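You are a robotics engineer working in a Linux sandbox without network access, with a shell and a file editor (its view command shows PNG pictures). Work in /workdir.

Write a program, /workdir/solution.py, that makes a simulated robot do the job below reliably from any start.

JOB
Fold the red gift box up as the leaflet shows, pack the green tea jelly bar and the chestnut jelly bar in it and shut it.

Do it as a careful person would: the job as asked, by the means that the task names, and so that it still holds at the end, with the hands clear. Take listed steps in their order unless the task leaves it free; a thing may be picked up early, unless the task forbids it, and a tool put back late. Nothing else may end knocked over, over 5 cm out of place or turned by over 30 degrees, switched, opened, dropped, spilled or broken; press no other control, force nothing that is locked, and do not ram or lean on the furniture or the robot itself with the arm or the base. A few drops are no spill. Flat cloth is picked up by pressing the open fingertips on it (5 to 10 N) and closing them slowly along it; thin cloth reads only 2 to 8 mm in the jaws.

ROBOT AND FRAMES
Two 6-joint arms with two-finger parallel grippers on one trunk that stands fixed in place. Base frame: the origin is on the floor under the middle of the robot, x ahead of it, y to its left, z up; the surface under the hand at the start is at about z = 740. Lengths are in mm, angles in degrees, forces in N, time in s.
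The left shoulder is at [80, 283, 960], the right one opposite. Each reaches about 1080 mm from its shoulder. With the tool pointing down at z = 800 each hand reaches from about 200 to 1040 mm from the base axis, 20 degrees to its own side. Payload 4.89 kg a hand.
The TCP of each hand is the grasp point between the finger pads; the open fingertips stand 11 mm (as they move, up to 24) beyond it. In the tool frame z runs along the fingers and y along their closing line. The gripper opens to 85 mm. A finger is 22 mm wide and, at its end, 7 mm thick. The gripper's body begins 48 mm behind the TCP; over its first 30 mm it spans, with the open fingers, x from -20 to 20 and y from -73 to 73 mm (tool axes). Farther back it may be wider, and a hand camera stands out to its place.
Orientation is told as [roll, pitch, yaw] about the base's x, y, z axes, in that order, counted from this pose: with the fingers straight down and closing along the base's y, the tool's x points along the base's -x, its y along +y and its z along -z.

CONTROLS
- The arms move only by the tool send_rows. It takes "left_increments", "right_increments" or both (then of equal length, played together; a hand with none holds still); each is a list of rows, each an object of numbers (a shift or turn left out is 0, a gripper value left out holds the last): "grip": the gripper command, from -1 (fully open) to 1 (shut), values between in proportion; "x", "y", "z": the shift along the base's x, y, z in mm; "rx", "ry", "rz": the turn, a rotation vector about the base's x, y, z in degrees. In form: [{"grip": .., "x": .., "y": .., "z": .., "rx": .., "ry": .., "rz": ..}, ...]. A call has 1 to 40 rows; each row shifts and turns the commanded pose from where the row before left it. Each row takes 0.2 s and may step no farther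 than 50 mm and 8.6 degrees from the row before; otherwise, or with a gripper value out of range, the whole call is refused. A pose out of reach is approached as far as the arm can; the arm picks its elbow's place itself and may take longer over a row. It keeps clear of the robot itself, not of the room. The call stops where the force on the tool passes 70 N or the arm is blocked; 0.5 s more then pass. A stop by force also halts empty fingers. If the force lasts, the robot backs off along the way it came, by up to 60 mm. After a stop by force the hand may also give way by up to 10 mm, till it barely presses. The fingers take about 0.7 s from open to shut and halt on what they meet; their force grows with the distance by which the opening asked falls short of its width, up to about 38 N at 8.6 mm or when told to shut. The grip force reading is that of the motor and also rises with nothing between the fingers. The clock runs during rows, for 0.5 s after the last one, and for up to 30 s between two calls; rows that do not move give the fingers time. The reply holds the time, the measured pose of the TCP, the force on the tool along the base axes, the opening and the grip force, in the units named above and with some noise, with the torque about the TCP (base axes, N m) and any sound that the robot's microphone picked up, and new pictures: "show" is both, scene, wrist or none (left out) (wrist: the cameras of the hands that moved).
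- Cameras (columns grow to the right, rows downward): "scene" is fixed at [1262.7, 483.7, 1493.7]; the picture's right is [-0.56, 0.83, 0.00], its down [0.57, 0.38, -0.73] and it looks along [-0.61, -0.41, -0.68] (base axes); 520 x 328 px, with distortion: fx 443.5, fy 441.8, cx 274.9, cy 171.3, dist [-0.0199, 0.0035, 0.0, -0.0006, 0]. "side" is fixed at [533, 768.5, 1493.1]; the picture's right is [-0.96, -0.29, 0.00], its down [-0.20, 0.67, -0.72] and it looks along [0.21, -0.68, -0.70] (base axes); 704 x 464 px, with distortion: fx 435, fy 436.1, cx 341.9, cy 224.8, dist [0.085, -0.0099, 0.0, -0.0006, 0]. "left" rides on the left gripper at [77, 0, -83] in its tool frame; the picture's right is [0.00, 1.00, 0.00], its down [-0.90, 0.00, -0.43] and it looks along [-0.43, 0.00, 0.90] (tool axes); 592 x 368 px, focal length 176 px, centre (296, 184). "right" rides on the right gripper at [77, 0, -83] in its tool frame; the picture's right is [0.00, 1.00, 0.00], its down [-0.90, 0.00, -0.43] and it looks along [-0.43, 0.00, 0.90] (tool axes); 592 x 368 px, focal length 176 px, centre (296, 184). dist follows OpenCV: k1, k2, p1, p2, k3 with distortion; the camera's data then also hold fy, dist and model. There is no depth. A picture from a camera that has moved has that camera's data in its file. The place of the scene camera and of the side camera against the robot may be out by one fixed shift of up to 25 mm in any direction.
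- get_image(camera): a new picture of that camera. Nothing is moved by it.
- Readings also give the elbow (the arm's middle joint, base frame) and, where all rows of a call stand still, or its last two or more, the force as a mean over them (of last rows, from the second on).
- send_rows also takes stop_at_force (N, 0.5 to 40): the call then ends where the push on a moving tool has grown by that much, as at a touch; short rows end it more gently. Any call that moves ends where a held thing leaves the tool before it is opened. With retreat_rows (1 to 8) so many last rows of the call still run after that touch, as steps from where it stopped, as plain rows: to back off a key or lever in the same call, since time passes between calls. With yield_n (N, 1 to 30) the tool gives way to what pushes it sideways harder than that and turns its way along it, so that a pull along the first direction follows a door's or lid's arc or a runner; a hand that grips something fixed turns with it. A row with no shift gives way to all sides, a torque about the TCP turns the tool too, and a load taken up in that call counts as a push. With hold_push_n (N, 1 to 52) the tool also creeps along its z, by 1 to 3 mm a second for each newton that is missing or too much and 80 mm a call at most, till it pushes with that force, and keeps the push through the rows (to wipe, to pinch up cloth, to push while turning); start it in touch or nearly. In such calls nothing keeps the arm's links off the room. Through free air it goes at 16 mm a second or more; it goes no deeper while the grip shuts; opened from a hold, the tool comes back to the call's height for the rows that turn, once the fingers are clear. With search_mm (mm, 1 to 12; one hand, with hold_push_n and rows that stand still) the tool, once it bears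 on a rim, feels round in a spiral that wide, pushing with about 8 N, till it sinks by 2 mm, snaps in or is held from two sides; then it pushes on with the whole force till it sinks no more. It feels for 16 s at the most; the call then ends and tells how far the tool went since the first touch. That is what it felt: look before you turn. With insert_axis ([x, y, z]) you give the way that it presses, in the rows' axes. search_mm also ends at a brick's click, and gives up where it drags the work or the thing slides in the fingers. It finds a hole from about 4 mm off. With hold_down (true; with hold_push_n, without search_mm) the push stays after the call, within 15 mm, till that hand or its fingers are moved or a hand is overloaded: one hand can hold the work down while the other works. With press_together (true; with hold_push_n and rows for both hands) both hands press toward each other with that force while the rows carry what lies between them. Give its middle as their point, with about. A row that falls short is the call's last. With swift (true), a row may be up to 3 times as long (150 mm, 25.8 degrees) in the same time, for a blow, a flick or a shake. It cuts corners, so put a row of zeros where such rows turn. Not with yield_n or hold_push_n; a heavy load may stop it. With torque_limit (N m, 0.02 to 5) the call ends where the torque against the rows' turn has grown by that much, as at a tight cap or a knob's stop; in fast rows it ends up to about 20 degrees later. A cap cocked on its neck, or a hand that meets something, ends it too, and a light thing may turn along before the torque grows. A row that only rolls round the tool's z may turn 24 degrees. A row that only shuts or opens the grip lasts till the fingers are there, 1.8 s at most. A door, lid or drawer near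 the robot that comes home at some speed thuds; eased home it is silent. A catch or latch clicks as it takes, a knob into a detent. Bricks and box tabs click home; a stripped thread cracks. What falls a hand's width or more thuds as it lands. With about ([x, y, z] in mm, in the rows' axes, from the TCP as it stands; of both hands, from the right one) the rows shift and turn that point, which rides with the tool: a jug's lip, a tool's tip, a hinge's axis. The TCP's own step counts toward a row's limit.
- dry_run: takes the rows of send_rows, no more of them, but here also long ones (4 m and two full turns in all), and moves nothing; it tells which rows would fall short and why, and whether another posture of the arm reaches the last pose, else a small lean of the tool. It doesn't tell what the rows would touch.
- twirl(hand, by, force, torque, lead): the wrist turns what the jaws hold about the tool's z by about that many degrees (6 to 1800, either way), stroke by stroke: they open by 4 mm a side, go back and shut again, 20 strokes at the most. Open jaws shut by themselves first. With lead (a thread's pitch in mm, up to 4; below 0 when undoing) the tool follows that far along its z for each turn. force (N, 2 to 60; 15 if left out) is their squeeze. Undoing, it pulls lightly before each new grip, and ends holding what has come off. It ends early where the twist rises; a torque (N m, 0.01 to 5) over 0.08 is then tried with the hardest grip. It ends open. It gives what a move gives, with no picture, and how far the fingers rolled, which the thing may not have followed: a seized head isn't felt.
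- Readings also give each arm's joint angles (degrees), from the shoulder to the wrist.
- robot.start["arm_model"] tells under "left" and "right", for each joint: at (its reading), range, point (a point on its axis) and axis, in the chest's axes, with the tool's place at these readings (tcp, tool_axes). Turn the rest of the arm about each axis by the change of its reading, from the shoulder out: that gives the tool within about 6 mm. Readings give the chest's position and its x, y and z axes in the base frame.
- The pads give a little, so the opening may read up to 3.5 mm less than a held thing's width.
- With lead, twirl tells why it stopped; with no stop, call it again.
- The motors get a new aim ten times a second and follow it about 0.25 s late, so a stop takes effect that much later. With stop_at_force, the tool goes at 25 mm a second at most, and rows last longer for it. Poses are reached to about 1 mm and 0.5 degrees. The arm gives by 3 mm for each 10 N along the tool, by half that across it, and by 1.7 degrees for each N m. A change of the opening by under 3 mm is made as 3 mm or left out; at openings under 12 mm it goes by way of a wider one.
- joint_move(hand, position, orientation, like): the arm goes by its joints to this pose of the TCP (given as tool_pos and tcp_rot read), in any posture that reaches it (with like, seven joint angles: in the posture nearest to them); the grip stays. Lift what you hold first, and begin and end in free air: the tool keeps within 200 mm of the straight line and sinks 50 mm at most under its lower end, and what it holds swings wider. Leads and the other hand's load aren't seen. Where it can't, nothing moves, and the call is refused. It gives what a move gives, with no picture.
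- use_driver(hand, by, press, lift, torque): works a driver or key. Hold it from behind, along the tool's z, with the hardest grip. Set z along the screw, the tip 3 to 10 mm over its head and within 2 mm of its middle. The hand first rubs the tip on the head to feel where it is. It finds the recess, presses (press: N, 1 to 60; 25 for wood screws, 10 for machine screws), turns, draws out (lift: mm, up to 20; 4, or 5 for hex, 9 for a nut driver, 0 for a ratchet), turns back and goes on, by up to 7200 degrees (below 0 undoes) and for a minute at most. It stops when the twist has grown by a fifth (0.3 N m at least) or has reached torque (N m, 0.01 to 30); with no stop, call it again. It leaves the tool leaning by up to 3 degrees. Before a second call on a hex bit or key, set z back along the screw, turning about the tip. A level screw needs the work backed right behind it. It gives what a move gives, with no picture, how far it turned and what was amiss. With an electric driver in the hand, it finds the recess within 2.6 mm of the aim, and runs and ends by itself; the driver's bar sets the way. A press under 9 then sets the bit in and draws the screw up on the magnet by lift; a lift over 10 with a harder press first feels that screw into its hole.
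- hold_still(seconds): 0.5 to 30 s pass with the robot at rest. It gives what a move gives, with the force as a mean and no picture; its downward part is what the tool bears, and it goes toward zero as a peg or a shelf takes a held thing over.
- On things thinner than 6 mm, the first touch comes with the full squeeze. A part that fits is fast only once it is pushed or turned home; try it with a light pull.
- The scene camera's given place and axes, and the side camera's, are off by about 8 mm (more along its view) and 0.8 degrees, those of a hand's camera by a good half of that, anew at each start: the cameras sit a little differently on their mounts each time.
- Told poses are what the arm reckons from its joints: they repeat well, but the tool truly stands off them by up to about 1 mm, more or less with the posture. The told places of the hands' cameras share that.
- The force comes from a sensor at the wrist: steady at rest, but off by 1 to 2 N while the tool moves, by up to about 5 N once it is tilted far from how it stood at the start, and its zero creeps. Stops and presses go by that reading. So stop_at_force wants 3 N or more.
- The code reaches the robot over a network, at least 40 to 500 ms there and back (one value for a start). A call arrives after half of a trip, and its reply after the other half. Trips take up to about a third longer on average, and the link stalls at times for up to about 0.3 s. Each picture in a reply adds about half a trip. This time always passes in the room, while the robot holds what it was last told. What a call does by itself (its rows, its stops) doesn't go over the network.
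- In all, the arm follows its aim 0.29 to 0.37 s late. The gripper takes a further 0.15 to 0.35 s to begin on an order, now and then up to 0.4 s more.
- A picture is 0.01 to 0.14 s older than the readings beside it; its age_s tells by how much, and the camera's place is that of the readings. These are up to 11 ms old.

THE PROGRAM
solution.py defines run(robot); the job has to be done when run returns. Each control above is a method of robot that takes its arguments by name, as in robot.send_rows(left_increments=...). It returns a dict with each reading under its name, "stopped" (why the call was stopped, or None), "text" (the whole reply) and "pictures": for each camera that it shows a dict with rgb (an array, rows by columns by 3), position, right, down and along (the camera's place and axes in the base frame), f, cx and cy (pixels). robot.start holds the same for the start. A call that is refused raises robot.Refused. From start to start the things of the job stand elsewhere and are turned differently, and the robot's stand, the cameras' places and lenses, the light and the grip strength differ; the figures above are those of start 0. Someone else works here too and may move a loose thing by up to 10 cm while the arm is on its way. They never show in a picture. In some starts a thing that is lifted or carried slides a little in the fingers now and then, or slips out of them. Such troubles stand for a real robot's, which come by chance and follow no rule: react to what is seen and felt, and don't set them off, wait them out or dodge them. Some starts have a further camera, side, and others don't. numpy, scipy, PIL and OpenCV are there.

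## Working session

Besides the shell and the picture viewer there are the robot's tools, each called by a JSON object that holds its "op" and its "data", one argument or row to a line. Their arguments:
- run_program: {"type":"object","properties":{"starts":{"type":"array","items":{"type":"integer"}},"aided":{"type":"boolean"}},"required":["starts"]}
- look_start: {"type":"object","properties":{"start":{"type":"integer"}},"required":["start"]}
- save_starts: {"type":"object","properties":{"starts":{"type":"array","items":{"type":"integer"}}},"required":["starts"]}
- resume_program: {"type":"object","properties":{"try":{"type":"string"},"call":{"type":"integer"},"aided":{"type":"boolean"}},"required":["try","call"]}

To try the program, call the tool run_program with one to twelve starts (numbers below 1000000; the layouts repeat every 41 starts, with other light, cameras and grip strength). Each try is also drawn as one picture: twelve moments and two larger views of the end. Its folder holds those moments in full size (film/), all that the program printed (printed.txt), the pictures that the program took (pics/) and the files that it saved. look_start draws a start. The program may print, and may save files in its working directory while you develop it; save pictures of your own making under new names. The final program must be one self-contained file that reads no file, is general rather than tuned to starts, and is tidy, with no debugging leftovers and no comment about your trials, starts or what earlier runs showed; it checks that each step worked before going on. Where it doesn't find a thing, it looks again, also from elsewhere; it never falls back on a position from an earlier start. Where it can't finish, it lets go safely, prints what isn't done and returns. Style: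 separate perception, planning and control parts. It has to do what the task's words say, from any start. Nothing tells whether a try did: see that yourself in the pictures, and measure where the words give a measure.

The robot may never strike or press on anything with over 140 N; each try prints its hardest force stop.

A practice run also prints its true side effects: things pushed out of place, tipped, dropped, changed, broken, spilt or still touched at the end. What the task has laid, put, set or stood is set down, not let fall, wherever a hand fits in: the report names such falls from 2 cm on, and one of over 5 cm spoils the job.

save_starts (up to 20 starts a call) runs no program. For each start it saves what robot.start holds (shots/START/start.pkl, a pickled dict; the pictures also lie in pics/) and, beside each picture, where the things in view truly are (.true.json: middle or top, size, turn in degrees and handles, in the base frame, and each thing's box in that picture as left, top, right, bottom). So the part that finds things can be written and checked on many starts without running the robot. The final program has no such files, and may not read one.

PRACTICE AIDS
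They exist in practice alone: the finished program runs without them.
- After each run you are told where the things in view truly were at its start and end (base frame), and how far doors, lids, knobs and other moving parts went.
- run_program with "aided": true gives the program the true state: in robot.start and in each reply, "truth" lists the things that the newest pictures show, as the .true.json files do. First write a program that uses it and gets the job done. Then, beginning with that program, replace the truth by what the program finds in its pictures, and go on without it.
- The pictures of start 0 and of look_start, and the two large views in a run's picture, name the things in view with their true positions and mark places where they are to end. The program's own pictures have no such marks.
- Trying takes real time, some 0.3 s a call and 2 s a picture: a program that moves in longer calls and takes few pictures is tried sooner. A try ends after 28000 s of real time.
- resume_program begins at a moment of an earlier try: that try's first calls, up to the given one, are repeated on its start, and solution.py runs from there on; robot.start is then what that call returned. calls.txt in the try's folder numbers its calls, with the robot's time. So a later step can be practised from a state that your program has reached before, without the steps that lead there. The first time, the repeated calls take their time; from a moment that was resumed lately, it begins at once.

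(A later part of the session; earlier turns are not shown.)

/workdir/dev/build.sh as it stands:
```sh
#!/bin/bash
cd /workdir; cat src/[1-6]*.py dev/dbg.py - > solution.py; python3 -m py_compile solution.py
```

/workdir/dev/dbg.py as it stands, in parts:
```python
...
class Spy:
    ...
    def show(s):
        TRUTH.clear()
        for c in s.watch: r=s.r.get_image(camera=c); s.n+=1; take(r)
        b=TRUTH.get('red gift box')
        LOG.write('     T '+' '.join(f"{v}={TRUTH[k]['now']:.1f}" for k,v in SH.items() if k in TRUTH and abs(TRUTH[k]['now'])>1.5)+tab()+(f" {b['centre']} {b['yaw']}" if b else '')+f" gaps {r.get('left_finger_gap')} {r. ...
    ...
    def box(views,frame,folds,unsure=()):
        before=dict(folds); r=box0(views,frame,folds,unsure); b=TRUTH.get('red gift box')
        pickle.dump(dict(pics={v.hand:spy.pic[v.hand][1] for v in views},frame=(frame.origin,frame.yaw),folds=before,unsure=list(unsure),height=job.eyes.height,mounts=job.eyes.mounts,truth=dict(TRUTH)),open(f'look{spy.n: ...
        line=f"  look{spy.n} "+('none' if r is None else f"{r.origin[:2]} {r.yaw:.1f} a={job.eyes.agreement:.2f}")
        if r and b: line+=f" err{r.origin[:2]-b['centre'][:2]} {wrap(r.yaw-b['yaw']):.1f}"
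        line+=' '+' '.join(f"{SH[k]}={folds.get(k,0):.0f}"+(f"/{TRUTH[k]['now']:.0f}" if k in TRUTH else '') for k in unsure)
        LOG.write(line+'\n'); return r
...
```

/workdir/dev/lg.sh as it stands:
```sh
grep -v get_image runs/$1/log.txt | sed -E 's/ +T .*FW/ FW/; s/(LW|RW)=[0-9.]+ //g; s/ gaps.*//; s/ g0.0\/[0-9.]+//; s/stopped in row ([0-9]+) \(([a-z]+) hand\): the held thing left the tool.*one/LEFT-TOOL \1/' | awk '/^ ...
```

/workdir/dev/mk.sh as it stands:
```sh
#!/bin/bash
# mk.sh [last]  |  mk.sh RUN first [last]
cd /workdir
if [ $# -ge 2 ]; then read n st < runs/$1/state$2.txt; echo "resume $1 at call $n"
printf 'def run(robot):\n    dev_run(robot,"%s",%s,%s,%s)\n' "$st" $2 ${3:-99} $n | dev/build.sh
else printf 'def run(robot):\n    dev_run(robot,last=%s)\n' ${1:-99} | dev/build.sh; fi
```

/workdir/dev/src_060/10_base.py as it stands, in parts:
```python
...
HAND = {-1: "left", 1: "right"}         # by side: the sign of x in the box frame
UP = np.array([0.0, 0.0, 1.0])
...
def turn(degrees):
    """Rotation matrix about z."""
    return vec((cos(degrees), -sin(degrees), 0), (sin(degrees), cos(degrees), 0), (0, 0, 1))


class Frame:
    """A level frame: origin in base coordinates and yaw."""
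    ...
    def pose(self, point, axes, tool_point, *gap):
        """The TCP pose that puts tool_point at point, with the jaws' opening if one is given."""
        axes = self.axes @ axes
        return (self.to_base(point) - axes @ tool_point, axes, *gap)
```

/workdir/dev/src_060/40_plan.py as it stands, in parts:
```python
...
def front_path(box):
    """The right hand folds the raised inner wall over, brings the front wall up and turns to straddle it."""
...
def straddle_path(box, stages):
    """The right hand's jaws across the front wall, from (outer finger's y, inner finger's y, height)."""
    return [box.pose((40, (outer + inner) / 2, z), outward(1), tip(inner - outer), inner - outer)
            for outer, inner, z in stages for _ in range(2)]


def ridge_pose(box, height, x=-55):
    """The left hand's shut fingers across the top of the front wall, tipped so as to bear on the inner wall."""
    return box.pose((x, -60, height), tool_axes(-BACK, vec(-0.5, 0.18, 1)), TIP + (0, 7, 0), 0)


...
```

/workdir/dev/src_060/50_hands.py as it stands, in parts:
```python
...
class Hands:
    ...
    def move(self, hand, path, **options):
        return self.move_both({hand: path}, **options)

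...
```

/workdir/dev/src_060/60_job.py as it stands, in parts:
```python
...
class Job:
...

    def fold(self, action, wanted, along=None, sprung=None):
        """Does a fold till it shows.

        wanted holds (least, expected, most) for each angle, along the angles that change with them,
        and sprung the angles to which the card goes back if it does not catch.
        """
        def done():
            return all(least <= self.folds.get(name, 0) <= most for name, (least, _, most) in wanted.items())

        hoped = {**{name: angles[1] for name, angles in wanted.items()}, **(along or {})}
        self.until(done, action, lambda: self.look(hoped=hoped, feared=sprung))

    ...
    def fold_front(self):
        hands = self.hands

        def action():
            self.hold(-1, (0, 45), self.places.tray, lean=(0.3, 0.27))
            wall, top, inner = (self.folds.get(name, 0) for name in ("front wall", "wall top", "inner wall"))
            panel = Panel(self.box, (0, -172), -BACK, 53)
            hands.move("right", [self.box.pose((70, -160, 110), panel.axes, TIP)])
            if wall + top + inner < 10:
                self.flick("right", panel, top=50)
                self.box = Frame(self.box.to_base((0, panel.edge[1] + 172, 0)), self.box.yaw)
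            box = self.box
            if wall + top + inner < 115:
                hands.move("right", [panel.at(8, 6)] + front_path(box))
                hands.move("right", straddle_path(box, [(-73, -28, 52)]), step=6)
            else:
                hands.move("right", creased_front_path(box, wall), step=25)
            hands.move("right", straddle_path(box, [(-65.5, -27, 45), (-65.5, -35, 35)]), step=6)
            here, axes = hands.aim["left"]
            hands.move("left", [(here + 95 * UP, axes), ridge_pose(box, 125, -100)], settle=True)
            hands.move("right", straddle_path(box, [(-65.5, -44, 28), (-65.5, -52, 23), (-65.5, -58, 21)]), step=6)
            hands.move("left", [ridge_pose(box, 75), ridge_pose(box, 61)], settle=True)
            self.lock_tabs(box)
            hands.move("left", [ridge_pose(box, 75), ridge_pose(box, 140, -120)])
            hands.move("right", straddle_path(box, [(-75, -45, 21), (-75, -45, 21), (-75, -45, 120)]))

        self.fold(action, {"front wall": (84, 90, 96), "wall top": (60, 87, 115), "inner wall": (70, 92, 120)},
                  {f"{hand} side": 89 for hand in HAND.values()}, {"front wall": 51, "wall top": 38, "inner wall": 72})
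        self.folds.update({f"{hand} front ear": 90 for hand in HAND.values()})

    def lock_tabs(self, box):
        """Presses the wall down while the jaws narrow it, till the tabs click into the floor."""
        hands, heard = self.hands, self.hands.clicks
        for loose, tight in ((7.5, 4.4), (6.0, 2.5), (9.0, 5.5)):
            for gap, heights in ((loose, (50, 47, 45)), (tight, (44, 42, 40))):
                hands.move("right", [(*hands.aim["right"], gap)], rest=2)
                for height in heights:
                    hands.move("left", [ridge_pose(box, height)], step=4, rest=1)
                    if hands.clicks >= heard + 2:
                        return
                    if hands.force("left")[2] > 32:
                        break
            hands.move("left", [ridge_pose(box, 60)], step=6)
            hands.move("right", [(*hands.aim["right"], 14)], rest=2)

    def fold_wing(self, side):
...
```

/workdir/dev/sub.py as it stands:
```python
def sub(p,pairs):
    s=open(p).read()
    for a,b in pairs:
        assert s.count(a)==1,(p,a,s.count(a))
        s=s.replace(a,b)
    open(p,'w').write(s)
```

```bash
cd /workdir; python3 - <<'E'
import sys; sys.path.insert(0,'dev')
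from sub import sub
sub('src/60_job.py',[
('''    def fold(self, action, wanted, along=None, sprung=None):
        """Does a fold till it shows.

        wanted holds (least, expected, most) for each angle, along the angles that change with them,
        and sprung the angles to which the card goes back if it does not catch.
        """
        def done():
            return all(least <= self.folds.get(name, 0) <= most for name, (least, _, most) in wanted.items())

''','''    def fold(self, action, wanted, along=None, sprung=None, clicks=0):
        """Does a fold till it shows and that many tabs were heard to click in.

        wanted holds (least, expected, most) for each angle, along the angles that change with them,
        and sprung the angles to which the card goes back if it does not catch.
        """
        def done():
            return (all(least <= self.folds.get(name, 0) <= most for name, (least, _, most) in wanted.items())
                    and self.hands.clicks >= heard + clicks)

        heard = self.hands.clicks
'''),
('''[(-65.5, -27, 45), (-65.5, -35, 35)]), step=6)''','''[(-65.5, -27, 45), (-65.5, -33, 31)]), step=6)'''),
('''            hands.move("right", straddle_path(box, [(-65.5, -44, 28), (-65.5, -52, 23), (-65.5, -58, 21)]), step=6)
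            hands.move("left", [ridge_pose(box, 75), ridge_pose(box, 61)], settle=True)
''',''),
('''straddle_path(box, [(-75, -45, 21), (-75, -45, 21), (-75, -45, 120)]))''','''straddle_path(box, [(-75, -45, 16), (-75, -45, 16), (-75, -45, 120)]))'''),
('''{f"{hand} side": 89 for hand in HAND.values()}, {"front wall": 51, "wall top": 38, "inner wall": 72})
''','''{f"{hand} side": 89 for hand in HAND.values()}, {"front wall": 51, "wall top": 38, "inner wall": 72},
                  clicks=2)
'''),
('''        """Presses the wall down while the jaws narrow it, till the tabs click into the floor."""
        hands, heard = self.hands, self.hands.clicks
        for loose, tight in ((7.5, 4.4), (6.0, 2.5), (9.0, 5.5)):
            for gap, heights in ((loose, (50, 47, 45)), (tight, (44, 42, 40))):
''','''        """The jaws slide the tabs over their slots, and the left hand presses the wall down till they click in.

        The jaws close low on the wall: higher up, they would jam the tabs on the floor.
        """
        hands, heard = self.hands, self.hands.clicks
        for tight in (4.4, 2.5, 0.0):
            stages = [(-65.5, -37, 21), (-65.5, -44, 16), (-65.5, -52, 16), (-62 - tight / 2, -62 + tight / 2, 16)]
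            hands.move("right", straddle_path(box, stages), step=6, rest=2)
            hands.move("left", [ridge_pose(box, 75), ridge_pose(box, 61)], settle=True)
            for gap, heights in ((tight, (50, 47, 45)), (7.0, (44, 42, 40))):
'''),
('''            hands.move("left", [ridge_pose(box, 60)], step=6)
            hands.move("right", [(*hands.aim["right"], 14)], rest=2)
''','''            hands.move("left", [ridge_pose(box, 75)], step=6)
''')])
E
cat > /tmp/t1.py <<'E'
def test(job):
    hands=job.hands; job.spy.watch=['left','right','scene','side']; job.spy.show()
    pos,axes=hands.pose('right'); ref=front_path(Frame((0,0,0),0))[-1]
    R=axes@ref[1].T; yaw=np.degrees(np.arctan2(R[1,0],R[0,0])); box=Frame(pos-turn(yaw)@ref[0],yaw); box.origin[2]=job.eyes.height
    hands.move("right", straddle_path(box, [(-73, -28, 52)]), step=6)
    hands.move("right", straddle_path(box, [(-65.5, -27, 45), (-65.5, -33, 31)]), step=6)
    here, axes = hands.aim["left"]
    hands.move("left", [(here + 95 * UP, axes), ridge_pose(box, 125, -100)], settle=True)
    job.lock_tabs(box)
    hands.move("left", [ridge_pose(box, 75), ridge_pose(box, 140, -120)])
    hands.move("right", straddle_path(box, [(-75, -45, 16), (-75, -45, 16), (-75, -45, 120)]))
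E
cat /tmp/t1.py | dev/mkt.sh 064_start1005 6
```

```text
resume 064_start1005 at call 160
```

{"op": "resume_program", "data": {
  "try": "060_start1005",
  "call": 169,
  "aided": true
}}

```text
start 1005: the program ran to its end; ended at 352 s after 54 calls; force stops 0; side effects: none; picture: runs/069_start1005/film.png
truly, at the start (base frame, mm): red gift box middle [788.0, -35.0, 741.0], turned 38.0 degrees; green tea jelly bar middle [688.0, 282.0, 751.0], turned 104.0 degrees; red gift box inside top [787.0, -34.0, 742.0], turned 38.0 degrees; chestnut jelly bar middle [649.0, -288.0, 751.0], turned 174.0 degrees; red gift box lid flap middle [629.0, 171.0, 741.0], turned to -0.0 degrees (shut 90.0, open 0.0); red gift box left lid wing middle [592.0, 42.0, 741.0], turned to 0.0 degrees (shut 90.0, open 0.0); red gift box lid middle [679.0, 105.0, 741.0], turned to 0.0 degrees (shut 90.0, open 0.0); red gift box left front ear middle [752.0, -179.0, 741.0], turned to -0.0 degrees (shut 90.0, open 0.0); red gift box left side middle [695.0, -107.0, 741.0], turned to -0.0 degrees (shut 90.0, open 0.0); red gift box left back ear middle [641.0, -36.0, 741.0], turned to 0.0 degrees (shut 90.0, open 0.0); red gift box right lid wing middle [762.0, 173.0, 741.0], turned to 0.0 degrees (shut 90.0, open 0.0); red gift box back wall middle [733.0, 36.0, 741.0], turned to -0.0 degrees (shut 90.0, open 0.0); red gift box right back ear middle [825.0, 107.0, 741.0], turned to 0.0 degrees (shut 90.0, open 0.0); red gift box front wall middle [843.0, -107.0, 741.0], turned to -0.0 degrees (shut 90.0, open 0.0); red gift box wall top middle [861.0, -130.0, 741.0], turned to -0.0 degrees (shut 90.0, open 0.0); red gift box inner wall middle [878.0, -152.0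, 741.0], turned to -0.0 degrees (shut 90.0, open 0.0)
truly, at the end (base frame, mm): red gift box middle [652.0, 0.0, 741.0], turned -89.0 degrees; green tea jelly bar middle [676.0, 360.0, 751.0], turned 90.0 degrees; red gift box inside top [654.0, 0.0, 742.0], turned -89.0 degrees; chestnut jelly bar middle [621.0, -344.0, 751.0], turned 90.0 degrees; red gift box wall top middle [590.0, -1.0, 793.0], turned to 87.6 degrees (shut 90.0, open 0.0); red gift box inner wall middle [593.0, -1.0, 768.0], turned to 91.6 degrees (shut 90.0, open 0.0); red gift box front wall middle [588.0, -1.0, 767.0], turned to 89.5 degrees (shut 90.0, open 0.0); red gift box right side middle [654.0, -91.0, 767.0], turned to 89.2 degrees (shut 90.0, open 0.0); red gift box left side middle [651.0, 92.0, 767.0], turned to 89.2 degrees (shut 90.0, open 0.0); red gift box right back ear middle [716.0, -62.0, 767.0], turned to 89.1 degrees (shut 90.0, open 0.0); red gift box left back ear middle [714.0, 65.0, 767.0], turned to 89.3 degrees (shut 90.0, open 0.0); red gift box back wall middle [743.0, 2.0, 741.0], turned to -0.0 degrees (shut 90.0, open 0.0); red gift box lid middle [830.0, 3.0, 741.0], turned to 0.0 degrees (shut 90.0, open 0.0); red gift box right lid wing middle [835.0, -104.0, 741.0], turned to 0.3 degrees (shut 90.0, open 0.0); red gift box left lid wing middle [832.0, 110.0, 741.0], turned to 0.3 degrees (shut 90.0, open 0.0); red gift box lid flap middle [913.0, 4.0, 741.0], turned to 0.0 degrees (shut 90.0, open 0.0)
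truly, parts that move: red gift box lid flap turns from 90 (shut) to 0 (open) degrees: -0 at the start, -0 to -0 on the way, 0 at the end; red gift box left lid wing turns from 90 (shut) to 0 (open) degrees: 0 at the start, 0 to 0.3 on the way, 0.3 at the end; red gift box lid turns from 90 (shut) to 0 (open) degrees: 0 at the start, -0.3 to 0 on the way, 0 at the end; red gift box left front ear turns from 90 (shut) to 0 (open) degrees: -0 at the start, -0 to 97.8 on the way, 91.8 at the end; red gift box left side turns from 90 (shut) to 0 (open) degrees: -0 at the start, -0 to 89.2 on the way, 89.2 at the end; red gift box left back ear turns from 90 (shut) to 0 (open) degrees: 0 at the start, 0 to 89.7 on the way, 89.3 at the end; red gift box right lid wing turns from 90 (shut) to 0 (open) degrees: 0 at the start, 0 to 0.3 on the way, 0.3 at the end; red gift box back wall turns from 90 (shut) to 0 (open) degrees: -0 at the start, -0 to 0.3 on the way, -0 at the end
```

```bash
cd /workdir; dev/lg.sh 069_start1005
```

```text
 FW=89.8 WT=49.1 IW=31.4 tab y=-9.46 z=64.83 [653.0, 0.0, 741.0] -89.0
165 t=327.6 (l F[0.3, -0.2, 24.1]) r[3] [600.6, -40.2, 815.1] F[1.0, 0.5, 3.6] g46.2/1.0  FW=90.0 WT=55.7 IW=39.0 tab y=-8.35 z=51.29 [653.0, 0.0, 741.0] -89.0
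170 t=330.2 (l F[0.1, -0.5, 24.0]) r[7] [602.4, -40.7, 794.4] F[0.0, 0.3, 2.6] g32.3/0.7  FW=89.9 WT=87.7 IW=42.7 tab y=-19.78 z=19.20 [653.0, 0.0, 741.0] -89.0
175 t=334.6 l[16] [590.3, 104.5, 877.1] F[0.0, 0.1, -0.9] (r F[-0.3, 0.0, 1.7])  FW=88.7 WT=89.6 IW=40.9 tab y=-20.23 z=19.89 [652.0, 0.0, 741.0] -89.0
180 t=338.7 (l F[0.1, 0.2, -0.6]) r[11] [589.4, -40.6, 779.7] F[1.0, 0.8, 2.6] g6.5/4.5  FW=89.7 WT=76.8 IW=103.5 tab y=-59.91 z=1.72 [651.0, 0.0, 741.0] -89.0
185 t=340.9 l[5] [593.3, 58.8, 825.3] F[0.1, -0.4, -0.4] (r F[0.5, 1.5, 2.5])  FW=89.7 WT=77.5 IW=102.9 tab y=-59.99 z=1.66 [651.0, 0.0, 741.0] -89.0
190 t=342.7 (l F[0.0, -0.4, -0.1]) r[3] [589.4, -40.7, 779.6] F[0.0, 1.4, 2.4] g6.5/4.5  FW=89.7 WT=77.6 IW=102.8 tab y=-59.99 z=1.65 [651.0, 0.0, 741.0] -89.0
195 t=344.7 l[4] [594.5, 59.2, 817.5] F[-0.3, -0.4, 5.3] (r F[1.1, 0.3, 0.9])  FW=89.8 WT=84.1 IW=96.4 tab y=-59.98 z=1.08 [651.0, 0.0, 741.0] -89.0
200 t=346.4 l[2] [594.8, 59.2, 816.6] F[-1.5, 0.2, 10.7] (r F[2.2, 0.7, 0.0]) heard: click, click FW=90.1 WT=88.4 IW=92.1 tab y=-59.96 z=0.68 [651.0, 0.0, 741.0] -89.0
205 t=348.4 l[4] [592.9, 124.1, 904.8] F[-0.4, -0.8, -0.6] (r F[0.3, 0.8, 0.3])  FW=89.5 WT=88.4 IW=92.0 tab y=-59.87 z=0.73 [651.0, 1.0, 741.0] -89.0
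210 t=351.2 (l F[-0.7, -0.8, -0.9]) r[8] [591.4, -40.9, 882.8] F[-0.1, 0.3, -0.5] g29.9/0.1  FW=89.5 WT=87.6 IW=91.6 tab y=-58.78 z=0.81 [652.0, 0.0, 741.0] -89.0
```

```bash
cd /workdir; dev/mk.sh
```

```text
(no output)
```

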